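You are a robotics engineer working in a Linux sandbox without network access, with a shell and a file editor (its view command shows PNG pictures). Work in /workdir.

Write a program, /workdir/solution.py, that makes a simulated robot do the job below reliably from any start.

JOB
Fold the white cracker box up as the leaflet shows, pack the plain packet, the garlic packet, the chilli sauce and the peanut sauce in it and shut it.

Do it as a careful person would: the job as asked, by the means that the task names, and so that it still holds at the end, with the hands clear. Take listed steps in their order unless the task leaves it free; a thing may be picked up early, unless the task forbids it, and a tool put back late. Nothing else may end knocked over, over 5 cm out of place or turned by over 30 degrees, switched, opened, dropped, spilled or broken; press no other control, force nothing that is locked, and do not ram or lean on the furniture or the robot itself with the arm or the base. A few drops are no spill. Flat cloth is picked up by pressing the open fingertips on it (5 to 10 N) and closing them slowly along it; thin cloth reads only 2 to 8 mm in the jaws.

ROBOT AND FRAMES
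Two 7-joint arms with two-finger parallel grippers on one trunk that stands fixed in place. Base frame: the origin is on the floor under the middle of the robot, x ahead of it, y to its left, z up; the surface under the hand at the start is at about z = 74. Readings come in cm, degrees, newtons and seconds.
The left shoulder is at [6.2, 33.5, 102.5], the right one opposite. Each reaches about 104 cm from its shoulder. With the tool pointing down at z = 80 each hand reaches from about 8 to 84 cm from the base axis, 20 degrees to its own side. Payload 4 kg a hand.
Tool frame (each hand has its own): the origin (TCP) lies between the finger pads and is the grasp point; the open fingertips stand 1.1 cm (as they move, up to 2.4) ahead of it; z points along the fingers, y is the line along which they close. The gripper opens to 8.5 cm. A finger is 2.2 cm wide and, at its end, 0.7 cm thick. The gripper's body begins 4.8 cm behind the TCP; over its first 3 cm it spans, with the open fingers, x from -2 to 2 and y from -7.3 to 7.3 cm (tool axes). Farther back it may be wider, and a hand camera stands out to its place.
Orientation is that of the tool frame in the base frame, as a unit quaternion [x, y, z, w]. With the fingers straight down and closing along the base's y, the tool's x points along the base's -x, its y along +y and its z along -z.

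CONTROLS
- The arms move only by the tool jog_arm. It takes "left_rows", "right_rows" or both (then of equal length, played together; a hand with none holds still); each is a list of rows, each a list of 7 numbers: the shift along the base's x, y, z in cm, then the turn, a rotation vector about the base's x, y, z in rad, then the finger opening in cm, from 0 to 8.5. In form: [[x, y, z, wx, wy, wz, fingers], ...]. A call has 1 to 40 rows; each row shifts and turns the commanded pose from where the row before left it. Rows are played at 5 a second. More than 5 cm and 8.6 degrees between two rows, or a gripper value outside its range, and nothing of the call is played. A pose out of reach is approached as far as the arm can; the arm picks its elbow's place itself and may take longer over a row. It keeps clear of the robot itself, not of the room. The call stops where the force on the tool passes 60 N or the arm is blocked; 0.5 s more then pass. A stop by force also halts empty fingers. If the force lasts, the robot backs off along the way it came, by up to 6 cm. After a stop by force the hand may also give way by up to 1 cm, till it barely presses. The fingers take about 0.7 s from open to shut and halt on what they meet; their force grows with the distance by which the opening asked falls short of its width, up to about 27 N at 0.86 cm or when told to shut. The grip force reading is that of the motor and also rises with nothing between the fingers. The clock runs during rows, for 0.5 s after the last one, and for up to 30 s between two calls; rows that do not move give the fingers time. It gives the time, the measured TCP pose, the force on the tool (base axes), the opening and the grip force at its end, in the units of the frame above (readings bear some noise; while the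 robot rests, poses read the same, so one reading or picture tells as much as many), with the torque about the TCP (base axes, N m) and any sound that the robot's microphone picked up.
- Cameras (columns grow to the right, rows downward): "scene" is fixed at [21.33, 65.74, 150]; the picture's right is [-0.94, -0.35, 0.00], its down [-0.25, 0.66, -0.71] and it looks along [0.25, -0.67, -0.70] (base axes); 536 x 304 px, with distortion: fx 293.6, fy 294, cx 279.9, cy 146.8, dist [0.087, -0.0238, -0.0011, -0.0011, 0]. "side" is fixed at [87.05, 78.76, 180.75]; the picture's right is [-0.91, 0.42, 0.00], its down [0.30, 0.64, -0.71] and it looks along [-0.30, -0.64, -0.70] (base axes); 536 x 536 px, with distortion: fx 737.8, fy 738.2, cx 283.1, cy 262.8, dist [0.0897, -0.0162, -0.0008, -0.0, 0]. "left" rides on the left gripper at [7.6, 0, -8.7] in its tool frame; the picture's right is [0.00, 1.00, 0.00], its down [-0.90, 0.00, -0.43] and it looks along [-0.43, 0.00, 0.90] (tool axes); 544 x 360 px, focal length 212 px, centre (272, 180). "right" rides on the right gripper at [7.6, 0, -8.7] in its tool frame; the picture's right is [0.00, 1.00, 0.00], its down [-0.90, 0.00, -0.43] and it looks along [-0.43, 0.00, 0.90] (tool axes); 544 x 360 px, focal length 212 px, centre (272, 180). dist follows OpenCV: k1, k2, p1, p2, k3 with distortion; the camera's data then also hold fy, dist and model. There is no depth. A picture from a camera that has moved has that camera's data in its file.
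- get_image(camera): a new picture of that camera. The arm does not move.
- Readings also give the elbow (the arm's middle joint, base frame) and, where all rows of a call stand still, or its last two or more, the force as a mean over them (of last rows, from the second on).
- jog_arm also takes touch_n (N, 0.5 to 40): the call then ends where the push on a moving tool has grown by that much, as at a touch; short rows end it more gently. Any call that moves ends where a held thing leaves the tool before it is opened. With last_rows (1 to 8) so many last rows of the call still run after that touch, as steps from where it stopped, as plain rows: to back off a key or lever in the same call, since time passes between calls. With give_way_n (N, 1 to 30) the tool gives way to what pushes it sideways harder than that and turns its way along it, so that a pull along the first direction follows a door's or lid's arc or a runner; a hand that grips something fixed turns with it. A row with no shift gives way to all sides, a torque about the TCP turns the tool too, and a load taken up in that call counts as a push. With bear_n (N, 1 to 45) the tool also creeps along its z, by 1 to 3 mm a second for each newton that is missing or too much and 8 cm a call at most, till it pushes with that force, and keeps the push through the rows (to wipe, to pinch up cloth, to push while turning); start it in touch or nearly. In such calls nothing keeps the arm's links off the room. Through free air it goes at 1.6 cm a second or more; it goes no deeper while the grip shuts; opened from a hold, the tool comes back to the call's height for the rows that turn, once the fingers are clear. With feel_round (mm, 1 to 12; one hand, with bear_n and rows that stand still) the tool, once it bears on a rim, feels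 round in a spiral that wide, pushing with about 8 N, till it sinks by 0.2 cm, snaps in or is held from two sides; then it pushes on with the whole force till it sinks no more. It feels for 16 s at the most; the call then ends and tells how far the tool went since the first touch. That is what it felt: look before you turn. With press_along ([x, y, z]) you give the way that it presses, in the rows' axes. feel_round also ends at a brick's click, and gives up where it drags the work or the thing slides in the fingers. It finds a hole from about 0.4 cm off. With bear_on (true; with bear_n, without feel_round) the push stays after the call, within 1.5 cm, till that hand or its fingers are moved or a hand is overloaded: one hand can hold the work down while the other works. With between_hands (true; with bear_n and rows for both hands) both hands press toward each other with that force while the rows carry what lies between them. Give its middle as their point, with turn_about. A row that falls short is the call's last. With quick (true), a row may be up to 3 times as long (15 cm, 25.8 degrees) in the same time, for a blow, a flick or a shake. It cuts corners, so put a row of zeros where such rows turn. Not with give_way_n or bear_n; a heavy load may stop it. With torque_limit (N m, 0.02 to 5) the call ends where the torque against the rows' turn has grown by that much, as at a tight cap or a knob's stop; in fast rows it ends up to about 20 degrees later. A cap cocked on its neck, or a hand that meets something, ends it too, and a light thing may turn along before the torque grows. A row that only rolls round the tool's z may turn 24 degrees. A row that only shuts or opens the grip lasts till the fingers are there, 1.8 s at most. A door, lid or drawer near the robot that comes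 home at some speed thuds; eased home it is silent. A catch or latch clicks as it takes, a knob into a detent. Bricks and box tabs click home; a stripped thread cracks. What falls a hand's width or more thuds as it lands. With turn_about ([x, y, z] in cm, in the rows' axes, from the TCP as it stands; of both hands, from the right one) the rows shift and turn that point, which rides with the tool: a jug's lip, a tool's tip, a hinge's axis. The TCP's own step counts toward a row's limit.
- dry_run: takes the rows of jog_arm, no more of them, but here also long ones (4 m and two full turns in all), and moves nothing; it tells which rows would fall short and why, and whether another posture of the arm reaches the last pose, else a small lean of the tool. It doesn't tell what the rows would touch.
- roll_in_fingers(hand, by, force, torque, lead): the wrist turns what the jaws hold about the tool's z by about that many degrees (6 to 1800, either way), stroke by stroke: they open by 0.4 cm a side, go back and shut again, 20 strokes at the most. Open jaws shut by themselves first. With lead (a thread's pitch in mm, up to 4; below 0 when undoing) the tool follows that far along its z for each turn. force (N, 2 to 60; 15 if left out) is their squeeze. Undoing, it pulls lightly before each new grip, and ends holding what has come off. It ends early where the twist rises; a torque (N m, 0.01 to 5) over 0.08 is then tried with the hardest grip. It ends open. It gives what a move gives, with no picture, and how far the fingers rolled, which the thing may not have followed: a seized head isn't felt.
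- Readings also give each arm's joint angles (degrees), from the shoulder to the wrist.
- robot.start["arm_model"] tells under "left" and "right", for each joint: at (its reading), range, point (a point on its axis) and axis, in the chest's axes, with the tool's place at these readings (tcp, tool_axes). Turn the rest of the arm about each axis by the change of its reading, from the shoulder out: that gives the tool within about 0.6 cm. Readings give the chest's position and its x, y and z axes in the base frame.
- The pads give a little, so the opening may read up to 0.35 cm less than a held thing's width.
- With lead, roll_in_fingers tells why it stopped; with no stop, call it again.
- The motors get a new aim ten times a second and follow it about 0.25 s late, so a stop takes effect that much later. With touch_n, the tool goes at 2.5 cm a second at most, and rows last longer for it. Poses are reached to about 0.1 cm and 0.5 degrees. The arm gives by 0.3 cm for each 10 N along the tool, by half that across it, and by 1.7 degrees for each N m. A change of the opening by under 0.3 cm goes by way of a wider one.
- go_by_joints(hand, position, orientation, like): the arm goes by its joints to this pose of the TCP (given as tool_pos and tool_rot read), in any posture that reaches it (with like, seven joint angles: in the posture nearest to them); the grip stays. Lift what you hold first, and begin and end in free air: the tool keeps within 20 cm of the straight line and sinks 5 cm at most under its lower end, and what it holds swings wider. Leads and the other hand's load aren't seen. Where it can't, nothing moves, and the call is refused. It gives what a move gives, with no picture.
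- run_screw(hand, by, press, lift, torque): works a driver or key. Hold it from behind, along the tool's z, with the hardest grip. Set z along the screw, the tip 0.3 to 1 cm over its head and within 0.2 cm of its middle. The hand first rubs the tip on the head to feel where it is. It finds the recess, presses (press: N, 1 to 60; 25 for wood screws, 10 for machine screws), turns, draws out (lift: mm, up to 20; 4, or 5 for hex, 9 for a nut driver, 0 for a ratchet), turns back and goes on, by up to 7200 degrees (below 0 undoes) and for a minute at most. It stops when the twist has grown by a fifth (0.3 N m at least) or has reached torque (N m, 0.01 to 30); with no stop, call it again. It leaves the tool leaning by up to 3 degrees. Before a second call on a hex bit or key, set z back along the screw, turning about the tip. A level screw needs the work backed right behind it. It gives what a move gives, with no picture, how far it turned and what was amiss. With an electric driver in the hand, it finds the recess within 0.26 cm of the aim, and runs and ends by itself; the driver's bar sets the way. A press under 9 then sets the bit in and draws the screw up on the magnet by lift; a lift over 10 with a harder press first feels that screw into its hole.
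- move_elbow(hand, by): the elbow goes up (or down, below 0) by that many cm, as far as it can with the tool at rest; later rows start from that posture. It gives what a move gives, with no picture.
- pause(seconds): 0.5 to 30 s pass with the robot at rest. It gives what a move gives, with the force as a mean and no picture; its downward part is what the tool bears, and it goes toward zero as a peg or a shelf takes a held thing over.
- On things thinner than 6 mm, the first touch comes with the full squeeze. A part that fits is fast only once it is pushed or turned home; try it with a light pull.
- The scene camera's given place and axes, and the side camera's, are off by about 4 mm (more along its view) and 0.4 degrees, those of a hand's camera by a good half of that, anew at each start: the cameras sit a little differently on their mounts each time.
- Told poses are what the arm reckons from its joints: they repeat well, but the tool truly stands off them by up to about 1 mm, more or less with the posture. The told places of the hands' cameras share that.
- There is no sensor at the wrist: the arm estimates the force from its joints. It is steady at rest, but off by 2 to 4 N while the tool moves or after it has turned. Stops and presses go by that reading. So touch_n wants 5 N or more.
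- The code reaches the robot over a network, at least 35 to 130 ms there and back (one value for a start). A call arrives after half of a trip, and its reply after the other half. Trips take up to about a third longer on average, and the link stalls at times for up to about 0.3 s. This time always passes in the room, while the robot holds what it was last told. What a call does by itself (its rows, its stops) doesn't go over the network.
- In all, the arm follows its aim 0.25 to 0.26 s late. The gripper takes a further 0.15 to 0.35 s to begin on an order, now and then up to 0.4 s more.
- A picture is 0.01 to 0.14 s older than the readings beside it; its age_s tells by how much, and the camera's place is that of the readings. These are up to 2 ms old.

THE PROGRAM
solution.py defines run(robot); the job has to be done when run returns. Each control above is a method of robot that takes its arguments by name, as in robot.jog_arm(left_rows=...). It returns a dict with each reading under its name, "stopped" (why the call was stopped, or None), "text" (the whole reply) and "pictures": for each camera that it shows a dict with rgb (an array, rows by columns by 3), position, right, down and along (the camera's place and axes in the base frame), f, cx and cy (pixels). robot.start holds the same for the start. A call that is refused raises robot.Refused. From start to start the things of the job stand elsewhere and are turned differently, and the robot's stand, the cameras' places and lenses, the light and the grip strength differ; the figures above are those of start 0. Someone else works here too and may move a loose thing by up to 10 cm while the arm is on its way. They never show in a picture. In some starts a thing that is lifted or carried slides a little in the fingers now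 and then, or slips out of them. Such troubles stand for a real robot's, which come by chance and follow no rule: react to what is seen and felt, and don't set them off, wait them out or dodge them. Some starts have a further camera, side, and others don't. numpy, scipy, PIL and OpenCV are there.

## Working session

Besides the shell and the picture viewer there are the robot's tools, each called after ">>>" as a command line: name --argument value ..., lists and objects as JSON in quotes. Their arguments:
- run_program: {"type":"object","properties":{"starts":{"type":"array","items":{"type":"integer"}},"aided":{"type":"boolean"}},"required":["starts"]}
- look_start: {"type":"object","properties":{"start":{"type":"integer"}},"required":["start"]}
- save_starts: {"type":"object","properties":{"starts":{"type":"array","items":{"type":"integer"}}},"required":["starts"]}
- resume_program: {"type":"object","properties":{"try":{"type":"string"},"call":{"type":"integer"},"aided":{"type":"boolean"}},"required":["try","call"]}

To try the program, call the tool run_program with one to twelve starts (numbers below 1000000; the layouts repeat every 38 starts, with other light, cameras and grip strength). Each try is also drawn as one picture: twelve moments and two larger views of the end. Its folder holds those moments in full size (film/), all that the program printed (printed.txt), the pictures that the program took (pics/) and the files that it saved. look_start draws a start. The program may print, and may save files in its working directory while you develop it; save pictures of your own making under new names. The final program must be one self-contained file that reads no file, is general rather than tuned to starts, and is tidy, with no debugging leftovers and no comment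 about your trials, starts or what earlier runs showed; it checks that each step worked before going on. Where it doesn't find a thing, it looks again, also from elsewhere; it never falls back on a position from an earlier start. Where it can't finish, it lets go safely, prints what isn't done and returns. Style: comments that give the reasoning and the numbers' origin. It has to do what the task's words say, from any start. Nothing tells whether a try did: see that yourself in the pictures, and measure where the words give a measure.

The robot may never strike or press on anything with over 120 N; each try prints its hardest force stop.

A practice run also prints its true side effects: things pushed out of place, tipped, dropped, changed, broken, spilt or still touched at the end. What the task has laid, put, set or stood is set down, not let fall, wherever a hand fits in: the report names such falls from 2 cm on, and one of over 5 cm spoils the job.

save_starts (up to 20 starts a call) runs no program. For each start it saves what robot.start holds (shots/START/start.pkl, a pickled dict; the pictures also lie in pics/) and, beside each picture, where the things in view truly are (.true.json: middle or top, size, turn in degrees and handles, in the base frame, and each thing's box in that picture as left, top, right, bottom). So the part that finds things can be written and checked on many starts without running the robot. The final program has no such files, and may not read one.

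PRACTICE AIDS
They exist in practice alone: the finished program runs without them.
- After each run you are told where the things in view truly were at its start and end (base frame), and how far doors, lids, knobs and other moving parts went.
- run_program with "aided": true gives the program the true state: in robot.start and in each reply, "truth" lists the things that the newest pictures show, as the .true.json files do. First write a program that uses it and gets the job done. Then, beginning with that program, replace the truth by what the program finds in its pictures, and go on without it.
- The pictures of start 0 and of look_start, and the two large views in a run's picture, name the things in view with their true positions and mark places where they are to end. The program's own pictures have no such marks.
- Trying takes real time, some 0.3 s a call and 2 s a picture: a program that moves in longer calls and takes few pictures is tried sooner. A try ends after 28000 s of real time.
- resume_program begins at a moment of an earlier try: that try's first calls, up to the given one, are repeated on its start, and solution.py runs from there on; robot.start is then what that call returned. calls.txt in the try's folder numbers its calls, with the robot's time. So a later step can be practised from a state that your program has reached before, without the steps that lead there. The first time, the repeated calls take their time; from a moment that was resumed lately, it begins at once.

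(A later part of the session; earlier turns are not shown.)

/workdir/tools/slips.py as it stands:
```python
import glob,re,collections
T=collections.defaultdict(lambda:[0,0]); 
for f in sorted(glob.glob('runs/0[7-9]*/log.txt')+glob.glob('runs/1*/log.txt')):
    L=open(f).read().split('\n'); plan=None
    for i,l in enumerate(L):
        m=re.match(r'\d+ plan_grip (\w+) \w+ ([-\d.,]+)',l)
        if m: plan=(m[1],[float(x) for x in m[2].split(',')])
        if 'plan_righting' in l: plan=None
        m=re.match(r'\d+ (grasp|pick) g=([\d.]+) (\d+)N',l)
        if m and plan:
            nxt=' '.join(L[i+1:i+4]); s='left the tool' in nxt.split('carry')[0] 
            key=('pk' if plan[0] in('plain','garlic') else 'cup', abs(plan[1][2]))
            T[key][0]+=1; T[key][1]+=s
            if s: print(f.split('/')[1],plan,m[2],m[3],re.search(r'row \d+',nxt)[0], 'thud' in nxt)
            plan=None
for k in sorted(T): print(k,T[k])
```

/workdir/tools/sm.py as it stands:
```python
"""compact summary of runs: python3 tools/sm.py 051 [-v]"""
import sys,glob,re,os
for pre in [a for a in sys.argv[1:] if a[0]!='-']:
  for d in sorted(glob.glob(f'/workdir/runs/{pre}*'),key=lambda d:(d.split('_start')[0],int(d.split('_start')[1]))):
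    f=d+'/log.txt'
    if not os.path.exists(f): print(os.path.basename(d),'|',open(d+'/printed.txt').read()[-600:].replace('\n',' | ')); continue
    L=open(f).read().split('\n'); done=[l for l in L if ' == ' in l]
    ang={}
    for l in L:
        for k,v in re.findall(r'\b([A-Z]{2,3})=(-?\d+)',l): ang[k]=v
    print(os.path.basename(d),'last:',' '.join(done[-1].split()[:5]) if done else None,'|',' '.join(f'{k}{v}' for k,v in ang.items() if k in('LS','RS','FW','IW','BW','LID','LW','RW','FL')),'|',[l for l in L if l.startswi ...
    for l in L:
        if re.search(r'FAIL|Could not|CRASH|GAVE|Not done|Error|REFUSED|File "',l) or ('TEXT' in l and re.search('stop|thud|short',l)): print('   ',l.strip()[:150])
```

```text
truly, parts that move: white cracker box right side turns from 90 (shut) to 0 (open) degrees: 0 at the start, 0 to 161.2 on the way, 90.2 at the end; white cracker box back wall turns from 90 (shut) to 0 (open) degrees: -0 at the start, -0.2 to 90.5 on the way, 87.4 at the end; white cracker box right back ear turns from 90 (shut) to 0 (open) degrees: 0 at the start, -78.8 to 154.3 on the way, 89.1 at the end; white cracker box front wall turns from 90 (shut) to 0 (open) degrees: -0 at the start, -0.1 to 90.8 on the way, 89.4 at the end; white cracker box right front ear turns from 90 (shut) to 0 (open) degrees: -0 at the start, -78.9 to 152.7 on the way, 89.6 at the end; white cracker box wall top turns from 90 (shut) to 0 (open) degrees: -0 at the start, -0 to 98.3 on the way, 93.9 at the end; white cracker box left side turns from 90 (shut) to 0 (open) degrees: 0 at the start, 0 to 161.3 on the way, 90 at the end; white cracker box inner wall turns from 90 (shut) to 0 (open) degrees: 0 at the start, -1.5 to 108.8 on the way, 85.2 at the end

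start 2785: the program ran to its end; ended at 777 s after 368 calls; force stops 0; side effects: none; picture: runs/104_start2785/film.png
truly, at the start (base frame, cm): white cracker box middle [50.3, -0.6, 74.1], turned -14.0 degrees; plain packet middle [38.7, -26.5, 75.7], turned 77.0 degrees; white cracker box inside top [50.4, -0.4, 74.3], turned -14.0 degrees; garlic packet middle [43.8, -42.5, 75.7], turned -146.0 degrees; chilli sauce middle [72.1, -16.9, 75.7], turned -23.0 degrees; peanut sauce middle [56.9, -32.4, 75.7], turned -45.0 degrees; white cracker box back wall middle [52.9, 9.7, 74.1], turned to -0.0 degrees (shut 90.0, open 0.0); white cracker box right side middle [62.1, -3.5, 74.1], turned to 0.0 degrees (shut 90.0, open 0.0); white cracker box right back ear middle [64.6, 6.7, 74.1], turned to 0.0 degrees (shut 90.0, open 0.0); white cracker box front wall middle [47.8, -10.8, 74.1], turned to -0.0 degrees (shut 90.0, open 0.0); white cracker box left side middle [38.6, 2.3, 74.1], turned to 0.0 degrees (shut 90.0, open 0.0); white cracker box right front ear middle [59.5, -13.9, 74.1], turned to -0.0 degrees (shut 90.0, open 0.0); white cracker box wall top middle [47.2, -13.5, 74.1], turned to -0.0 degrees (shut 90.0, open 0.0); white cracker box left back ear middle [41.2, 12.5, 74.1], turned to 0.0 degrees (shut 90.0, open 0.0); white cracker box lid middle [55.3, 19.4, 74.1], turned to 0.0 degrees (shut 90.0, open 0.0); white cracker box inner wall middle [46.5, -16.1, 74.1], turned to 0.0 degrees (shut 90.0, open 0.0)
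truly, at the end (base frame, cm): white cracker box middle [49.7, -4.4, 74.1], turned 0.0 degrees; plain packet middle [46.7, -0.1, 76.0], turned 1.0 degrees; white cracker box inside top [49.7, -4.3, 74.3], turned 0.0 degrees; garlic packet middle [46.9, -6.9, 76.0], turned -180.0 degrees; chilli sauce middle [54.9, -0.6, 76.0], turned -23.0 degrees; peanut sauce middle [55.0, -7.1, 76.0], turned -45.0 degrees; white cracker box left lid wing middle [40.8, -4.0, 77.2], turned to 98.8 degrees (shut 90.0, open 0.0); white cracker box left side middle [40.0, -4.4, 76.6], turned to 90.0 degrees (shut 90.0, open 0.0); white cracker box left front ear middle [43.0, -12.3, 76.6], turned to 89.6 degrees (shut 90.0, open 0.0); white cracker box wall top middle [49.7, -12.3, 78.9], turned to 92.3 degrees (shut 90.0, open 0.0); white cracker box lid middle [49.7, -3.7, 79.0], turned to 92.1 degrees (shut 90.0, open 0.0); white cracker box lid flap middle [49.7, -11.4, 77.1], turned to 87.5 degrees (shut 90.0, open 0.0); white cracker box left back ear middle [42.7, 3.4, 76.5], turned to 89.4 degrees (shut 90.0, open 0.0); white cracker box inner wall middle [49.7, -11.9, 76.6], turned to 86.8 degrees (shut 90.0, open 0.0); white cracker box front wall middle [49.7, -12.6, 76.6], turned to 89.4 degrees (shut 90.0, open 0.0); white cracker box back wall middle [49.7, 3.8, 76.6], turned to 87.4 degrees (shut 90.0, open 0.0)
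truly, parts that move: white cracker box back wall turns from 90 (shut) to 0 (open) degrees: -0 at the start, -0.2 to 90.5 on the way, 87.4 at the end; white cracker box right side turns from 90 (shut) to 0 (open) degrees: 0 at the start, 0 to 161.2 on the way, 90 at the end; white cracker box right back ear turns from 90 (shut) to 0 (open) degrees: 0 at the start, -78.9 to 150.2 on the way, 85.4 at the end; white cracker box front wall turns from 90 (shut) to 0 (open) degrees: -0 at the start, -0 to 90.6 on the way, 89.4 at the end; white cracker box left side turns from 90 (shut) to 0 (open) degrees: 0 at the start, 0 to 161.2 on the way, 90 at the end; white cracker box right front ear turns from 90 (shut) to 0 (open) degrees: -0 at the start, -78.9 to 149 on the way, 89.6 at the end; white cracker box wall top turns from 90 (shut) to 0 (open) degrees: -0 at the start, -0 to 98.1 on the way, 92.3 at the end; white cracker box left back ear turns from 90 (shut) to 0 (open) degrees: 0 at the start, -78.9 to 153.3 on the way, 89.4 at the end

start 2825: the program ran to its end; ended at 793 s after 378 calls; force stops 0; side effects: none; picture: runs/104_start2825/film.png
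truly, at the start (base frame, cm): white cracker box middle [52.7, -6.6, 74.1], turned -8.0 degrees; plain packet middle [51.8, -43.7, 75.7], turned 66.0 degrees; white cracker box inside top [52.8, -6.4, 74.3], turned -8.0 degrees; garlic packet middle [54.7, -30.4, 75.7], turned 11.0 degrees; chilli sauce middle [65.7, -44.9, 75.7], turned -35.0 degrees; peanut sauce middle [40.3, -28.1, 75.7], turned 135.0 degrees; white cracker box left side middle [40.8, -4.9, 74.1], turned to 0.0 degrees (shut 90.0, open 0.0); white cracker box left back ear middle [42.3, 5.5, 74.1], turned to 0.0 degrees (shut 90.0, open 0.0); white cracker box left front ear middle [39.3, -15.5, 74.1], turned to -0.0 degrees (shut 90.0, open 0.0); white cracker box back wall middle [54.2, 3.9, 74.1], turned to -0.0 degrees (shut 90.0, open 0.0); white cracker box front wall middle [51.3, -17.0, 74.1], turned to -0.0 degrees (shut 90.0, open 0.0); white cracker box left lid wing middle [44.7, 15.7, 74.1], turned to 0.0 degrees (shut 90.0, open 0.0); white cracker box wall top middle [50.9, -19.7, 74.1], turned to -0.0 degrees (shut 90.0, open 0.0); white cracker box inner wall middle [50.5, -22.4, 74.1], turned to 0.0 degrees (shut 90.0, open 0.0); white cracker box lid middle [55.6, 13.9, 74.1], turned to 0.0 degrees (shut 90.0, open 0.0); white cracker box right side middle [64.7, -8.2, 74.1], turned to 0.0 degrees (shut 90.0, open 0.0)
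truly, at the end (base frame, cm): white cracker box middle [46.5, -8.8, 74.1], turned 1.0 degrees; plain packet middle [43.7, -4.8, 76.0], turned 1.0 degrees; white cracker box inside top [46.5, -8.6, 74.3], turned 1.0 degrees; garlic packet middle [43.9, -11.7, 76.0], turned 1.0 degrees; chilli sauce middle [51.7, -5.1, 76.0], turned -108.0 degrees; peanut sauce middle [51.7, -11.7, 76.0], turned 136.0 degrees; white cracker box left lid wing middle [37.6, -8.6, 77.3], turned to 99.2 degrees (shut 90.0, open 0.0); white cracker box left side middle [36.9, -9.0, 76.6], turned to 89.9 degrees (shut 90.0, open 0.0); white cracker box left front ear middle [40.0, -16.8, 76.6], turned to 89.6 degrees (shut 90.0, open 0.0); white cracker box wall top middle [46.7, -16.6, 79.0], turned to 90.1 degrees (shut 90.0, open 0.0); white cracker box lid middle [46.5, -8.1, 79.1], turned to 91.4 degrees (shut 90.0, open 0.0); white cracker box lid flap middle [46.7, -15.8, 77.3], turned to 88.0 degrees (shut 90.0, open 0.0); white cracker box inner wall middle [46.7, -16.3, 76.6], turned to 89.0 degrees (shut 90.0, open 0.0); white cracker box left back ear middle [39.4, -1.1, 76.5], turned to 89.4 degrees (shut 90.0, open 0.0); white cracker box front wall middle [46.7, -17.0, 76.6], turned to 89.4 degrees (shut 90.0, open 0.0); white cracker box back wall middle [46.4, -0.5, 76.6], turned to 87.3 degrees (shut 90.0, open 0.0)
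truly, parts that move: white cracker box left side turns from 90 (shut) to 0 (open) degrees: 0 at the start, 0 to 161.2 on the way, 89.9 at the end; white cracker box left back ear turns from 90 (shut) to 0 (open) degrees: 0 at the start, -78.9 to 156.2 on the way, 89.4 at the end; white cracker box left front ear turns from 90 (shut) to 0 (open) degrees: -0 at the start, -78.9 to 143.6 on the way, 89.6 at the end; white cracker box back wall turns from 90 (shut) to 0 (open) degrees: -0 at the start, -0.3 to 90.5 on the way, 87.3 at the end; white cracker box front wall turns from 90 (shut) to 0 (open) degrees: -0 at the start, -0.1 to 90.8 on the way, 89.4 at the end; white cracker box left lid wing turns from 90 (shut) to 0 (open) degrees: 0 at the start, 0 to 172 on the way, 99.2 at the end; white cracker box wall top turns from 90 (shut) to 0 (open) degrees: -0 at the start, -0 to 97.3 on the way, 90.1 at the end; white cracker box inner wall turns from 90 (shut) to 0 (open) degrees: 0 at the start, 0 to 108.4 on the way, 89 at the end

start 2866: the program ran to its end; ended at 814 s after 366 calls; force stops 0; side effects: none; picture: runs/104_start2866/film.png
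truly, at the start (base frame, cm): white cracker box middle [60.7, -2.4, 74.1], turned 8.0 degrees; plain packet middle [54.1, -40.6, 75.7], turned -23.0 degrees; white cracker box inside top [60.7, -2.3, 74.3], turned 8.0 degrees; garlic packet middle [67.3, -41.9, 75.7], turned 44.0 degrees; chilli sauce middle [61.5, -28.1, 75.7], turned -65.0 degrees; peanut sauce middle [78.3, -27.8, 75.7], turned 39.0 degrees; white cracker box left back ear middle [47.3, 6.4, 74.1], turned to 0.0 degrees (shut 90.0, open 0.0); white cracker box left side middle [48.8, -4.1, 74.1], turned to 0.0 degrees (shut 90.0, open 0.0); white cracker box left lid wing middle [46.9, 16.8, 74.1], turned to 0.0 degrees (shut 90.0, open 0.0); white cracker box left front ear middle [50.2, -14.7, 74.1], turned to -0.0 degrees (shut 90.0, open 0.0); white cracker box back wall middle [59.3, 8.0, 74.1], turned to -0.0 degrees (shut 90.0, open 0.0); white cracker box lid middle [57.9, 18.0, 74.1], turned to 0.0 degrees (shut 90.0, open 0.0); white cracker box front wall middle [62.1, -12.9, 74.1], turned to -0.0 degrees (shut 90.0, open 0.0); white cracker box wall top middle [62.5, -15.6, 74.1], turned to -0.0 degrees (shut 90.0, open 0.0); white cracker box lid flap middle [56.6, 27.5, 74.1], turned to 0.0 degrees (shut 90.0, open 0.0); white cracker box inner wall middle [62.9, -18.3, 74.1], turned to 0.0 degrees (shut 90.0, open 0.0)
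truly, at the end (base frame, cm): white cracker box middle [54.7, -4.1, 74.1], turned 3.0 degrees; plain packet middle [51.6, -0.2, 76.0], turned 4.0 degrees; white cracker box inside top [54.7, -3.9, 74.3], turned 3.0 degrees; garlic packet middle [52.3, -6.9, 76.0], turned 4.0 degrees; chilli sauce middle [59.7, 0.1, 76.0], turned -62.0 degrees; peanut sauce middle [60.3, -6.6, 76.0], turned 43.0 degrees; white cracker box left lid wing middle [45.8, -4.2, 77.1], turned to 98.8 degrees (shut 90.0, open 0.0); white cracker box left side middle [45.1, -4.6, 76.6], turned to 89.9 degrees (shut 90.0, open 0.0); white cracker box left front ear middle [48.5, -12.3, 76.6], turned to 89.6 degrees (shut 90.0, open 0.0); white cracker box wall top middle [55.2, -11.9, 78.9], turned to 92.3 degrees (shut 90.0, open 0.0); white cracker box lid middle [54.7, -3.4, 79.0], turned to 92.5 degrees (shut 90.0, open 0.0); white cracker box lid flap middle [55.1, -11.1, 77.0], turned to 87.1 degrees (shut 90.0, open 0.0); white cracker box inner wall middle [55.2, -11.5, 76.6], turned to 86.9 degrees (shut 90.0, open 0.0); white cracker box left back ear middle [47.3, 3.3, 76.5], turned to 89.4 degrees (shut 90.0, open 0.0); white cracker box front wall middle [55.2, -12.3, 76.6], turned to 89.4 degrees (shut 90.0, open 0.0); white cracker box back wall middle [54.2, 4.2, 76.6], turned to 87.4 degrees (shut 90.0, open 0.0)
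truly, parts that move: white cracker box left back ear turns from 90 (shut) to 0 (open) degrees: 0 at the start, -78.9 to 155.8 on the way, 89.4 at the end; white cracker box left side turns from 90 (shut) to 0 (open) degrees: 0 at the start, 0 to 161.2 on the way, 89.9 at the end; white cracker box left lid wing turns from 90 (shut) to 0 (open) degrees: 0 at the start, -0.9 to 172 on the way, 98.8 at the end; white cracker box left front ear turns from 90 (shut) to 0 (open) degrees: -0 at the start, -78.9 to 143.7 on the way, 89.6 at the end; white cracker box back wall turns from 90 (shut) to 0 (open) degrees: -0 at the start, -0.2 to 90.5 on the way, 87.4 at the end; white cracker box lid turns from 90 (shut) to 0 (open) degrees: 0 at the start, -12.5 to 92.5 on the way, 92.5 at the end; white cracker box front wall turns from 90 (shut) to 0 (open) degrees: -0 at the start, -0 to 90.8 on the way, 89.4 at the end; white cracker box wall top turns from 90 (shut) to 0 (open) degrees: -0 at the start, -0 to 98.2 on the way, 92.3 at the end

start 2907: the program ran to its end; ended at 808 s after 379 calls; force stops 0; side effects: none; picture: runs/104_start2907/film.png
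truly, at the start (base frame, cm): white cracker box middle [53.1, -5.3, 74.1], turned -15.0 degrees; plain packet middle [48.7, -33.5, 75.7], turned 12.0 degrees; white cracker box inside top [53.1, -5.2, 74.3], turned -15.0 degrees; garlic packet middle [79.1, -31.6, 75.7], turned 60.0 degrees; chilli sauce middle [60.3, -39.1, 75.7], turned 170.0 degrees; peanut sauce middle [77.5, -20.0, 75.7], turned -74.0 degrees; white cracker box left side middle [41.4, -2.2, 74.1], turned to -0.0 degrees (shut 90.0, open 0.0); white cracker box left back ear middle [44.1, 7.9, 74.1], turned to 0.0 degrees (shut 90.0, open 0.0); white cracker box left front ear middle [38.7, -12.6, 74.1], turned to -0.0 degrees (shut 90.0, open 0.0); white cracker box inner wall middle [49.0, -20.8, 74.1], turned to 0.0 degrees (shut 90.0, open 0.0); white cracker box back wall middle [55.8, 4.9, 74.1], turned to -0.0 degrees (shut 90.0, open 0.0); white cracker box left lid wing middle [47.8, 17.7, 74.1], turned to 0.0 degrees (shut 90.0, open 0.0); white cracker box wall top middle [49.7, -18.2, 74.1], turned to -0.0 degrees (shut 90.0, open 0.0); white cracker box front wall middle [50.4, -15.5, 74.1], turned to -0.0 degrees (shut 90.0, open 0.0); white cracker box right front ear middle [62.0, -18.8, 74.1], turned to -0.0 degrees (shut 90.0, open 0.0); white cracker box lid middle [58.4, 14.6, 74.1], turned to 0.0 degrees (shut 90.0, open 0.0)
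truly, at the end (base frame, cm): white cracker box middle [50.1, -7.6, 74.1], turned 0.0 degrees; plain packet middle [47.3, -3.2, 76.0], turned 0.0 degrees; white cracker box inside top [50.1, -7.4, 74.3], turned 0.0 degrees; garlic packet middle [47.2, -10.3, 76.0], turned 0.0 degrees; chilli sauce middle [54.9, -3.5, 76.0], turned 96.0 degrees; peanut sauce middle [55.2, -10.2, 76.0], turned -74.0 degrees; white cracker box left lid wing middle [41.2, -7.2, 77.1], turned to 99.1 degrees (shut 90.0, open 0.0); white cracker box left side middle [40.4, -7.6, 76.6], turned to 90.5 degrees (shut 90.0, open 0.0); white cracker box left front ear middle [43.4, -15.4, 76.5], turned to 89.6 degrees (shut 90.0, open 0.0); white cracker box wall top middle [50.1, -15.5, 78.9], turned to 92.6 degrees (shut 90.0, open 0.0); white cracker box lid middle [50.1, -6.9, 78.9], turned to 93.0 degrees (shut 90.0, open 0.0); white cracker box lid flap middle [50.1, -14.6, 76.9], turned to 86.6 degrees (shut 90.0, open 0.0); white cracker box left back ear middle [43.1, 0.3, 76.5], turned to 89.4 degrees (shut 90.0, open 0.0); white cracker box inner wall middle [50.1, -15.1, 76.6], turned to 86.6 degrees (shut 90.0, open 0.0); white cracker box front wall middle [50.1, -15.8, 76.6], turned to 89.4 degrees (shut 90.0, open 0.0); white cracker box back wall middle [50.1, 0.7, 76.6], turned to 87.4 degrees (shut 90.0, open 0.0)
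truly, parts that move: white cracker box left side turns from 90 (shut) to 0 (open) degrees: -0 at the start, -0 to 161.2 on the way, 90.5 at the end; white cracker box left back ear turns from 90 (shut) to 0 (open) degrees: 0 at the start, -78.8 to 151.3 on the way, 89.4 at the end; white cracker box left front ear turns from 90 (shut) to 0 (open) degrees: -0 at the start, -78.9 to 141.9 on the way, 89.6 at the end; white cracker box inner wall turns from 90 (shut) to 0 (open) degrees: 0 at the start, 0 to 109 on the way, 86.6 at the end; white cracker box back wall turns from 90 (shut) to 0 (open) degrees: -0 at the start, -0.3 to 90.5 on the way, 87.4 at the end; white cracker box left lid wing turns from 90 (shut) to 0 (open) degrees: 0 at the start, -0.1 to 172 on the way, 99.1 at the end; white cracker box wall top turns from 90 (shut) to 0 (open) degrees: -0 at the start, -0 to 98.3 on the way, 92.6 at the end; white cracker box front wall turns from 90 (shut) to 0 (open) degrees: -0 at the start, -0 to 91.1 on the way, 89.4 at the end

start 2933: the program ran to its end; ended at 808 s after 362 calls; force stops 0; side effects: none; picture: runs/104_start2933/film.png
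truly, at the start (base frame, cm): white cracker box middle [45.6, -4.6, 74.1], turned 0.0 degrees; plain packet middle [35.3, -30.5, 75.7], turned -83.0 degrees; white cracker box inside top [45.6, -4.4, 74.3], turned 0.0 degrees; garlic packet middle [67.6, -37.6, 75.7], turned 12.0 degrees; chilli sauce middle [47.7, -29.3, 75.7], turned 129.0 degrees; peanut sauce middle [51.8, -37.8, 75.7], turned -55.0 degrees; white cracker box left side middle [33.6, -4.7, 74.1], turned to 0.0 degrees (shut 90.0, open 0.0); white cracker box inner wall middle [45.8, -20.6, 74.1], turned to 0.0 degrees (shut 90.0, open 0.0); white cracker box left back ear middle [33.5, 5.8, 74.1], turned to 0.0 degrees (shut 90.0, open 0.0); white cracker box back wall middle [45.6, 6.0, 74.1], turned to -0.0 degrees (shut 90.0, open 0.0); white cracker box wall top middle [45.8, -17.9, 74.1], turned to -0.0 degrees (shut 90.0, open 0.0); white cracker box front wall middle [45.7, -15.2, 74.1], turned to -0.0 degrees (shut 90.0, open 0.0); white cracker box left front ear middle [33.7, -15.4, 74.1], turned to -0.0 degrees (shut 90.0, open 0.0); white cracker box left lid wing middle [34.4, 16.3, 74.1], turned to 0.0 degrees (shut 90.0, open 0.0); white cracker box lid middle [45.5, 16.0, 74.1], turned to 0.0 degrees (shut 90.0, open 0.0); white cracker box right side middle [57.7, -4.5, 74.1], turned to 0.0 degrees (shut 90.0, open 0.0)
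truly, at the end (base frame, cm): white cracker box middle [49.1, -4.3, 74.1], turned -1.0 degrees; plain packet middle [46.4, -0.1, 76.0], turned 0.0 degrees; white cracker box inside top [49.1, -4.1, 74.3], turned -1.0 degrees; garlic packet middle [46.2, -6.8, 76.0], turned -1.0 degrees; chilli sauce middle [54.2, -0.2, 76.0], turned 129.0 degrees; peanut sauce middle [54.3, -7.0, 76.0], turned 5.0 degrees; white cracker box left lid wing middle [40.1, -3.7, 77.1], turned to 99.1 degrees (shut 90.0, open 0.0); white cracker box left side middle [39.4, -4.1, 76.6], turned to 89.9 degrees (shut 90.0, open 0.0); white cracker box left front ear middle [42.2, -12.0, 76.6], turned to 89.6 degrees (shut 90.0, open 0.0); white cracker box wall top middle [48.9, -12.1, 78.9], turned to 92.4 degrees (shut 90.0, open 0.0); white cracker box lid middle [49.1, -3.6, 78.9], turned to 92.7 degrees (shut 90.0, open 0.0); white cracker box lid flap middle [49.0, -11.3, 76.9], turned to 86.9 degrees (shut 90.0, open 0.0); white cracker box left back ear middle [42.2, 3.7, 76.5], turned to 89.4 degrees (shut 90.0, open 0.0); white cracker box inner wall middle [48.9, -11.7, 76.6], turned to 86.8 degrees (shut 90.0, open 0.0); white cracker box front wall middle [48.9, -12.5, 76.6], turned to 89.4 degrees (shut 90.0, open 0.0); white cracker box back wall middle [49.2, 4.0, 76.6], turned to 87.4 degrees (shut 90.0, open 0.0)
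truly, parts that move: white cracker box left side turns from 90 (shut) to 0 (open) degrees: 0 at the start, 0 to 161 on the way, 89.9 at the end; white cracker box inner wall turns from 90 (shut) to 0 (open) degrees: 0 at the start, 0 to 108.7 on the way, 86.8 at the end; white cracker box left back ear turns from 90 (shut) to 0 (open) degrees: 0 at the start, -78.9 to 155.3 on the way, 89.4 at the end; white cracker box back wall turns from 90 (shut) to 0 (open) degrees: -0 at the start, -0.2 to 90.5 on the way, 87.4 at the end; white cracker box wall top turns from 90 (shut) to 0 (open) degrees: -0 at the start, -0 to 98.1 on the way, 92.4 at the end; white cracker box front wall turns from 90 (shut) to 0 (open) degrees: -0 at the start, -0 to 90.8 on the way, 89.4 at the end; white cracker box left front ear turns from 90 (shut) to 0 (open) degrees: -0 at the start, -78.9 to 146.7 on the way, 89.6 at the end; white cracker box left lid wing turns from 90 (shut) to 0 (open) degrees: 0 at the start, 0 to 172 on the way, 99.1 at the end

start 2974: the program ran to its end; ended at 789 s after 365 calls; force stops 0; side effects: none; picture: runs/104_start2974/film.png
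truly, at the start (base frame, cm): white cracker box middle [53.8, -13.9, 74.1], turned -11.0 degrees; plain packet middle [43.6, -42.8, 75.7], turned -178.0 degrees; white cracker box inside top [53.9, -13.7, 74.3], turned -11.0 degrees; garlic packet middle [59.1, -40.3, 75.7], turned 104.0 degrees; chilli sauce middle [77.0, -31.5, 75.7], turned -126.0 degrees; peanut sauce middle [68.8, -44.1, 75.7], turned 78.0 degrees; white cracker box left back ear middle [44.1, -1.2, 74.1], turned to 0.0 degrees (shut 90.0, open 0.0); white cracker box left side middle [42.0, -11.5, 74.1], turned to 0.0 degrees (shut 90.0, open 0.0); white cracker box left lid wing middle [47.1, 8.8, 74.1], turned to 0.0 degrees (shut 90.0, open 0.0); white cracker box inner wall middle [50.7, -29.6, 74.1], turned to 0.0 degrees (shut 90.0, open 0.0); white cracker box back wall middle [55.9, -3.5, 74.1], turned to -0.0 degrees (shut 90.0, open 0.0); white cracker box wall top middle [51.2, -26.9, 74.1], turned to -0.0 degrees (shut 90.0, open 0.0); white cracker box left front ear middle [39.9, -22.0, 74.1], turned to -0.0 degrees (shut 90.0, open 0.0); white cracker box lid middle [57.9, 6.4, 74.1], turned to 0.0 degrees (shut 90.0, open 0.0); white cracker box front wall middle [51.8, -24.2, 74.1], turned to -0.0 degrees (shut 90.0, open 0.0); white cracker box right front ear middle [63.6, -26.8, 74.1], turned to -0.0 degrees (shut 90.0, open 0.0)
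truly, at the end (base frame, cm): white cracker box middle [50.4, -12.5, 74.1], turned 4.0 degrees; plain packet middle [47.6, -8.6, 76.0], turned -175.0 degrees; white cracker box inside top [50.4, -12.4, 74.3], turned 4.0 degrees; garlic packet middle [47.8, -15.5, 76.0], turned -175.0 degrees; chilli sauce middle [55.5, -8.1, 76.0], turned -122.0 degrees; peanut sauce middle [55.6, -14.9, 76.0], turned 8.0 degrees; white cracker box left lid wing middle [41.5, -12.8, 77.1], turned to 98.6 degrees (shut 90.0, open 0.0); white cracker box left side middle [40.8, -13.3, 76.6], turned to 90.2 degrees (shut 90.0, open 0.0); white cracker box left front ear middle [44.3, -20.9, 76.5], turned to 89.6 degrees (shut 90.0, open 0.0); white cracker box wall top middle [51.0, -20.4, 78.9], turned to 92.7 degrees (shut 90.0, open 0.0); white cracker box lid middle [50.4, -11.8, 78.9], turned to 92.6 degrees (shut 90.0, open 0.0); white cracker box lid flap middle [51.0, -19.6, 77.0], turned to 87.0 degrees (shut 90.0, open 0.0); white cracker box left back ear middle [42.9, -5.3, 76.5], turned to 89.4 degrees (shut 90.0, open 0.0); white cracker box inner wall middle [51.0, -20.0, 76.6], turned to 86.5 degrees (shut 90.0, open 0.0); white cracker box front wall middle [51.0, -20.7, 76.6], turned to 89.4 degrees (shut 90.0, open 0.0); white cracker box back wall middle [49.8, -4.3, 76.6], turned to 87.4 degrees (shut 90.0, open 0.0)
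truly, parts that move: white cracker box left back ear turns from 90 (shut) to 0 (open) degrees: 0 at the start, -78.9 to 154.5 on the way, 89.4 at the end; white cracker box left side turns from 90 (shut) to 0 (open) degrees: 0 at the start, 0 to 161.3 on the way, 90.2 at the end; white cracker box left lid wing turns from 90 (shut) to 0 (open) degrees: 0 at the start, 0 to 172 on the way, 98.6 at the end; white cracker box inner wall turns from 90 (shut) to 0 (open) degrees: 0 at the start, 0 to 108.1 on the way, 86.5 at the end; white cracker box back wall turns from 90 (shut) to 0 (open) degrees: -0 at the start, -0.2 to 90.5 on the way, 87.4 at the end; white cracker box wall top turns from 90 (shut) to 0 (open) degrees: -0 at the start, -0 to 98.3 on the way, 92.7 at the end; white cracker box left front ear turns from 90 (shut) to 0 (open) degrees: -0 at the start, -78.9 to 145.8 on the way, 89.6 at the end; white cracker box lid turns from 90 (shut) to 0 (open) degrees: 0 at the start, -2.9 to 92.6 on the way, 92.6 at the end

start 3016: the program ran to its end; ended at 798 s after 370 calls; force stops 0; side effects: none; picture: runs/104_start3016/film.png
truly, at the start (base frame, cm): white cracker box middle [60.2, -4.0, 74.1], turned 3.0 degrees; plain packet middle [46.8, -38.1, 75.7], turned 112.0 degrees; white cracker box inside top [60.2, -3.9, 74.3], turned 3.0 degrees; garlic packet middle [55.4, -34.5, 75.7], turned -89.0 degrees; chilli sauce middle [67.9, -39.6, 75.7], turned -67.0 degrees; peanut sauce middle [76.6, -26.4, 75.7], turned 10.0 degrees; white cracker box left back ear middle [47.5, 5.7, 74.1], turned to 0.0 degrees (shut 90.0, open 0.0); white cracker box left side middle [48.1, -4.8, 74.1], turned to 0.0 degrees (shut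 90.0, open 0.0); white cracker box back wall middle [59.5, 6.5, 74.1], turned to -0.0 degrees (shut 90.0, open 0.0); white cracker box left lid wing middle [47.9, 16.2, 74.1], turned to 0.0 degrees (shut 90.0, open 0.0); white cracker box left front ear middle [48.8, -15.5, 74.1], turned to -0.0 degrees (shut 90.0, open 0.0); white cracker box lid middle [58.9, 16.6, 74.1], turned to 0.0 degrees (shut 90.0, open 0.0); white cracker box front wall middle [60.8, -14.6, 74.1], turned to -0.0 degrees (shut 90.0, open 0.0); white cracker box wall top middle [61.0, -17.3, 74.1], turned to -0.0 degrees (shut 90.0, open 0.0); white cracker box right back ear middle [71.6, 7.2, 74.1], turned to 0.0 degrees (shut 90.0, open 0.0); white cracker box inner wall middle [61.1, -20.0, 74.1], turned to 0.0 degrees (shut 90.0, open 0.0)
truly, at the end (base frame, cm): white cracker box middle [50.4, -3.9, 74.1], turned -1.0 degrees; plain packet middle [48.0, 0.4, 76.0], turned 179.0 degrees; white cracker box inside top [50.4, -3.7, 74.3], turned -1.0 degrees; chilli sauce middle [55.8, -0.1, 76.0], turned 6.0 degrees; peanut sauce middle [55.6, -6.6, 76.0], turned 9.0 degrees; white cracker box left lid wing middle [41.5, -3.3, 77.1], turned to 98.7 degrees (shut 90.0, open 0.0); white cracker box left side middle [40.8, -3.7, 76.6], turned to 90.3 degrees (shut 90.0, open 0.0); white cracker box left front ear middle [43.5, -11.6, 76.5], turned to 89.6 degrees (shut 90.0, open 0.0); white cracker box wall top middle [50.2, -11.7, 78.9], turned to 93.0 degrees (shut 90.0, open 0.0); white cracker box lid middle [50.4, -3.1, 79.0], turned to 92.5 degrees (shut 90.0, open 0.0); white cracker box lid flap middle [50.3, -10.9, 77.0], turned to 87.1 degrees (shut 90.0, open 0.0); white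 cracker box left back ear middle [43.6, 4.1, 76.5], turned to 89.4 degrees (shut 90.0, open 0.0); white cracker box inner wall middle [50.2, -11.3, 76.6], turned to 86.1 degrees (shut 90.0, open 0.0); white cracker box front wall middle [50.2, -12.0, 76.6], turned to 89.4 degrees (shut 90.0, open 0.0); white cracker box back wall middle [50.6, 4.4, 76.6], turned to 87.4 degrees (shut 90.0, open 0.0); white cracker box right front ear middle [57.0, -11.8, 76.5], turned to 89.6 degrees (shut 90.0, open 0.0)
truly, parts that move: white cracker box left back ear turns from 90 (shut) to 0 (open) degrees: 0 at the start, -78.8 to 154 on the way, 89.4 at the end; white cracker box left side turns from 90 (shut) to 0 (open) degrees: 0 at the start, 0 to 161.3 on the way, 90.3 at the end; white cracker box back wall turns from 90 (shut) to 0 (open) degrees: -0 at the start, -0.2 to 90.5 on the way, 87.4 at the end; white cracker box left lid wing turns from 90 (shut) to 0 (open) degrees: 0 at the start, 0 to 172 on the way, 98.7 at the end; white cracker box left front ear turns from 90 (shut) to 0 (open) degrees: -0 at the start, -78.9 to 144.5 on the way, 89.6 at the end; white cracker box lid turns from 90 (shut) to 0 (open) degrees: 0 at the start, -5.5 to 92.5 on the way, 92.5 at the end; white cracker box front wall turns from 90 (shut) to 0 (open) degrees: -0 at the start, -0 to 90.9 on the way, 89.4 at the end; white cracker box wall top turns from 90 (shut) to 0 (open) degrees: -0 at the start, -0 to 98.3 on the way, 93 at the end

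start 3057: the program ran to its end; ended at 811 s after 365 calls; force stops 0; side effects: none; picture: runs/104_start3057/film.png
truly, at the start (base frame, cm): white cracker box middle [62.5, -0.4, 74.1], turned 7.0 degrees; plain packet middle [48.1, -35.2, 75.7], turned -85.0 degrees; white cracker box inside top [62.5, -0.2, 74.3], turned 7.0 degrees; garlic packet middle [59.7, -42.0, 75.7], turned -76.0 degrees; chilli sauce middle [61.8, -31.4, 75.7], turned 114.0 degrees; peanut sauce middle [72.4, -25.9, 75.7], turned -93.0 degrees; white cracker box left back ear middle [49.3, 8.6, 74.1], turned to 0.0 degrees (shut 90.0, open 0.0); white cracker box back wall middle [61.3, 10.1, 74.1], turned to -0.0 degrees (shut 90.0, open 0.0); white cracker box left side middle [50.5, -1.9, 74.1], turned to 0.0 degrees (shut 90.0, open 0.0); white cracker box left lid wing middle [49.1, 19.1, 74.1], turned to 0.0 degrees (shut 90.0, open 0.0); white cracker box lid middle [60.1, 20.1, 74.1], turned to 0.0 degrees (shut 90.0, open 0.0); white cracker box right back ear middle [73.2, 11.5, 74.1], turned to 0.0 degrees (shut 90.0, open 0.0); white cracker box left front ear middle [51.8, -12.5, 74.1], turned to -0.0 degrees (shut 90.0, open 0.0); white cracker box front wall middle [63.8, -10.9, 74.1], turned to -0.0 degrees (shut 90.0, open 0.0); white cracker box right side middle [74.5, 1.0, 74.1], turned to 0.0 degrees (shut 90.0, open 0.0); white cracker box right lid wing middle [71.0, 21.7, 74.1], turned to 0.0 degrees (shut 90.0, open 0.0)
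truly, at the end (base frame, cm): white cracker box middle [50.4, -7.4, 74.1], turned 0.0 degrees; plain packet middle [47.5, -3.5, 76.0], turned 0.0 degrees; white cracker box inside top [50.4, -7.2, 74.3], turned 0.0 degrees; garlic packet middle [47.7, -10.3, 76.0], turned 0.0 degrees; chilli sauce middle [55.5, -3.8, 76.0], turned 116.0 degrees; peanut sauce middle [55.5, -10.4, 76.0], turned -93.0 degrees; white cracker box left lid wing middle [41.5, -7.0, 77.1], turned to 99.5 degrees (shut 90.0, open 0.0); white cracker box left side middle [40.7, -7.4, 76.6], turned to 90.1 degrees (shut 90.0, open 0.0); white cracker box left front ear middle [43.7, -15.2, 76.5], turned to 89.6 degrees (shut 90.0, open 0.0); white cracker box wall top middle [50.4, -15.2, 78.9], turned to 91.7 degrees (shut 90.0, open 0.0); white cracker box lid middle [50.4, -6.7, 79.0], turned to 92.5 degrees (shut 90.0, open 0.0); white cracker box lid flap middle [50.4, -14.4, 77.0], turned to 87.1 degrees (shut 90.0, open 0.0); white cracker box inner wall middle [50.4, -14.8, 76.6], turned to 87.4 degrees (shut 90.0, open 0.0); white cracker box front wall middle [50.4, -15.5, 76.6], turned to 89.4 degrees (shut 90.0, open 0.0); white cracker box left back ear middle [43.4, 0.5, 76.5], turned to 89.5 degrees (shut 90.0, open 0.0); white cracker box back wall middle [50.3, 0.9, 76.6], turned to 87.4 degrees (shut 90.0, open 0.0)
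truly, parts that move: white cracker box left back ear turns from 90 (shut) to 0 (open) degrees: 0 at the start, -78.9 to 157.5 on the way, 89.5 at the end; white cracker box back wall turns from 90 (shut) to 0 (open) degrees: -0 at the start, -0.2 to 90.5 on the way, 87.4 at the end; white cracker box left side turns from 90 (shut) to 0 (open) degrees: 0 at the start, 0 to 161.1 on the way, 90.1 at the end; white cracker box left lid wing turns from 90 (shut) to 0 (open) degrees: 0 at the start, -0.1 to 172 on the way, 99.5 at the end; white cracker box lid turns from 90 (shut) to 0 (open) degrees: 0 at the start, -5.8 to 92.5 on the way, 92.5 at the end; white cracker box right back ear turns from 90 (shut) to 0 (open) degrees: 0 at the start, -78.9 to 153.7 on the way, 88.7 at the end; white cracker box left front ear turns from 90 (shut) to 0 (open) degrees: -0 at the start, -78.8 to 141.8 on the way, 89.6 at the end; white cracker box front wall turns from 90 (shut) to 0 (open) degrees: -0 at the start, -0 to 90.7 on the way, 89.4 at the end

start 3079: the program ran to its end; ended at 976 s after 408 calls; force stops 0; side effects: none; picture: runs/104_start3079/film.png
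truly, at the start (base frame, cm): white cracker box middle [53.1, 47.2, 74.1], turned 47.0 degrees; plain packet middle [59.7, 15.2, 75.7], turned 112.0 degrees; white cracker box inside top [53.0, 47.3, 74.3], turned 47.0 degrees; garlic packet middle [66.6, 23.0, 75.7], turned 159.0 degrees; chilli sauce middle [75.0, 29.6, 75.7], turned 59.0 degrees; peanut sauce middle [86.5, 25.0, 75.7], turned 102.0 degrees; white cracker box back wall middle [45.4, 54.5, 74.1], turned to -0.0 degrees (shut 90.0, open 0.0); white cracker box lid middle [38.1, 61.4, 74.1], turned to 0.0 degrees (shut 90.0, open 0.0); white cracker box left lid wing middle [30.3, 53.6, 74.1], turned to 0.0 degrees (shut 90.0, open 0.0); white cracker box left back ear middle [37.2, 45.7, 74.1], turned to 0.0 degrees (shut 90.0, open 0.0); white cracker box right lid wing middle [45.5, 69.6, 74.1], turned to 0.0 degrees (shut 90.0, open 0.0); white cracker box right back ear middle [53.7, 63.2, 74.1], turned to 0.0 degrees (shut 90.0, open 0.0); white cracker box lid flap middle [31.1, 68.0, 74.1], turned to 0.0 degrees (shut 90.0, open 0.0); white cracker box left side middle [44.8, 38.4, 74.1], turned to 0.0 degrees (shut 90.0, open 0.0); white cracker box right side middle [61.4, 56.0, 74.1], turned to 0.0 degrees (shut 90.0, open 0.0); slotted post middle [10.1, 65.5, 82.0], turned -45.0 degrees
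truly, at the end (base frame, cm): white cracker box middle [46.1, 33.3, 74.1], turned -14.0 degrees; plain packet middle [44.5, 37.8, 76.0], turned 166.0 degrees; white cracker box inside top [46.1, 33.5, 74.3], turned -14.0 degrees; garlic packet middle [42.8, 31.2, 76.0], turned 166.0 degrees; chilli sauce middle [52.2, 35.7, 76.0], turned 59.0 degrees; peanut sauce middle [50.5, 29.4, 76.0], turned 120.0 degrees; white cracker box left front ear middle [37.7, 27.3, 76.6], turned to 89.6 degrees (shut 90.0, open 0.0); white cracker box wall top middle [44.2, 25.7, 78.9], turned to 92.8 degrees (shut 90.0, open 0.0); white cracker box left lid wing middle [37.5, 35.8, 77.1], turned to 99.3 degrees (shut 90.0, open 0.0); white cracker box left side middle [36.7, 35.6, 76.6], turned to 89.9 degrees (shut 90.0, open 0.0); white cracker box lid flap middle [44.4, 26.5, 77.0], turned to 87.1 degrees (shut 90.0, open 0.0); white cracker box front wall middle [44.2, 25.4, 76.6], turned to 89.4 degrees (shut 90.0, open 0.0); white cracker box inner wall middle [44.3, 26.1, 76.6], turned to 86.4 degrees (shut 90.0, open 0.0); white cracker box lid middle [46.3, 34.0, 79.0], turned to 92.4 degrees (shut 90.0, open 0.0); white cracker box back wall middle [48.0, 41.4, 76.6], turned to 87.4 degrees (shut 90.0, open 0.0); white cracker box left back ear middle [41.2, 42.6, 76.5], turned to 89.4 degrees (shut 90.0, open 0.0)
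truly, parts that move: white cracker box back wall turns from 90 (shut) to 0 (open) degrees: -0 at the start, -0.5 to 90.5 on the way, 87.4 at the end; white cracker box lid turns from 90 (shut) to 0 (open) degrees: 0 at the start, -1.5 to 92.4 on the way, 92.4 at the end; white cracker box left lid wing turns from 90 (shut) to 0 (open) degrees: 0 at the start, 0 to 172 on the way, 99.3 at the end; white cracker box left back ear turns from 90 (shut) to 0 (open) degrees: 0 at the start, -78.9 to 149.5 on the way, 89.4 at the end; white cracker box right lid wing turns from 90 (shut) to 0 (open) degrees: 0 at the start, 0 to 172 on the way, 100.8 at the end; white cracker box right back ear turns from 90 (shut) to 0 (open) degrees: 0 at the start, -78.9 to 154.8 on the way, 89.4 at the end; white cracker box lid flap turns from 90 (shut) to 0 (open) degrees: 0 at the start, -3.6 to 143.8 on the way, 87.1 at the end; white cracker box left side turns from 90 (shut) to 0 (open) degrees: 0 at the start, 0 to 161.3 on the way, 89.9 at the end
```

```bash
cd /workdir; python3 tools/sm.py 104; python3 tools/slips.py | tail -6
```

```text
104_start2662 last: 395 == 22 shut t=879 | LS90 RS90 FW89 IW85 RW101 LW98 FL87 BW87 LID92 | ['wait 92.3']
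    154 FAIL 9 e(-0.0,-0.0,0.0)
    Could not raise the front wall: the front wall did not come up.
    TEXT 321 stopped in row 13 (right hand): the force on the tool changed by as much as was asked; the commanded pose now  2,-1,1 2,1,2
    TEXT 337 stopped in row 13 (right hand): the force on the tool changed by as much as was asked; the commanded pose now  2,-1,1 2,-1,3
104_start2703 last: 382 == 22 shut t=828 | LS90 RS88 FW91 IW86 RW101 LW99 FL87 BW87 LID92 | ['wait 92.2']
    TEXT 265 stopped in row 10 (left hand): the held thing left the tool; the commanded pose is now the measured one -5,-2,-1 -0,-1,1
    273 FAIL 16 e(-0.0,0.4,0.4)
    Could not raise the back wall and the lid: the back wall did not come up.
    TEXT 324 stopped in row 13 (right hand): the force on the tool changed by as much as was asked; the commanded pose now  -4,-2,0 -2,2,1
104_start2744 last: 396 == 22 shut t=843 | LS90 RS90 FW90 IW86 RW101 LW101 FL85 BW87 LID93 | ['wait 92.6']
    150 FAIL 9 e(0.2,-0.2,0.1)
    Could not raise the front wall: the front wall did not come up.
    TEXT 335 stopped in row 13 (right hand): the force on the tool changed by as much as was asked; the commanded pose now  1,-3,-0 0,0,2
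    TEXT 351 stopped in row 13 (right hand): the force on the tool changed by as much as was asked; the commanded pose now  1,-2,1 -0,-1,2
    TEXT 367 stopped in row 12 (right hand): the force on the tool changed by as much as was asked; the commanded pose now  2,-3,-0 -2,-1,-2
104_start2785 last: 367 == 22 shut t=755 | LS90 RS88 FW90 IW88 RW101 LW101 FL88 BW87 LID92 | ['wait 92.1']
    TEXT 161 stopped in row 8 (right hand): the held thing left the tool; the commanded pose is now the measured one -3,4,2 0,-1,1
    TEXT 293 stopped in row 13 (right hand): the force on the tool changed by as much as was asked; the commanded pose now  -0,1,-2 1,-0,2
    TEXT 309 stopped in row 13 (right hand): the force on the tool changed by as much as was asked; the commanded pose now  0,2,-0 1,2,3
104_start2825 last: 377 == 22 shut t=771 | LS90 RS90 FW88 IW88 RW101 LW101 FL86 BW87 LID91 | ['wait 91.4']
104_start2866 last: 365 == 22 shut t=793 | LS90 RS90 FW88 IW86 RW101 LW101 FL87 BW87 LID92 | ['wait 92.5']
    TEXT 158 stopped in row 3 (right hand): the held thing left the tool; the commanded pose is now the measured one 1,0,3 -2,-1,2
104_start2907 last: 378 == 22 shut t=786 | LS91 RS91 FW90 IW85 RW101 LW101 FL87 BW87 LID93 | ['wait 93.0']
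    TEXT 100 stopped in row 12 (left hand): the force on the tool changed by as much as was asked; the commanded pose now l -0,1,1 -2,-6,5
    100 FAIL 5 e(-0.3,0.4,1.1) RS=86 RBE=134
    Could not fold the far back ear in: the ear has caught on something.
    TEXT 317 stopped in row 13 (right hand): the force on the tool changed by as much as was asked; the commanded pose now  -2,3,0 -0,2,-2
104_start2933 last: 361 == 22 shut t=786 | LS90 RS88 FW88 IW85 RW101 LW101 FL87 BW87 LID93 | ['wait 92.7']
    TEXT 288 stopped in row 13 (right hand): the force on the tool changed by as much as was asked; the commanded pose now  3,-2,-1 2,2,2
    TEXT 332 stopped in row 13 (right hand): the force on the tool changed by as much as was asked; the commanded pose now  3,-3,-1 -0,2,3
104_start2974 last: 364 == 22 shut t=766 | LS90 RS90 FW89 IW85 RW101 LW101 FL85 BW87 LID93 | ['wait 92.6']
104_start3016 last: 369 == 22 shut t=776 | LS90 RS90 FW90 IW85 RW101 LW101 FL87 BW87 LID92 | ['wait 92.5']
104_start3057 last: 364 == 22 shut t=789 | LS90 RS90 FW88 IW86 RW101 LW101 FL87 BW87 LID92 | ['wait 92.5']
104_start3079 last: 407 == 22 shut t=954 | RS90 LS88 FW90 IW86 RW101 LW100 FL87 BW87 LID92 | ['wait 92.4']
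    TEXT 320 stopped in row 13 (left hand): the force on the tool changed by as much as was asked; the commanded pose now l -2,-1,2 0,-6,4
    TEXT 337 stopped in row 13 (left hand): the force on the tool changed by as much as was asked; the commanded pose now l -1,-0,3 -1,-6,4
    TEXT 355 stopped in row 13 (left hand): the force on the tool changed by as much as was asked; the commanded pose now l -2,-1,2 -1,-7,5
    TEXT 372 stopped in row 13 (left hand): the force on the tool changed by as much as was asked; the commanded pose now l 1,-2,-2 -1,-6,5
103_start2544 ('plain', [45.3, 20.0, -8.0, 1.6, 7.0]) 5.20 32 row 7 False
('cup', 0.0) [117, 1]
('cup', 8.0) [14, 1]
('pk', 0.0) [114, 1]
('pk', 8.0) [32, 3]
('pk', 16.0) [3, 0]
```

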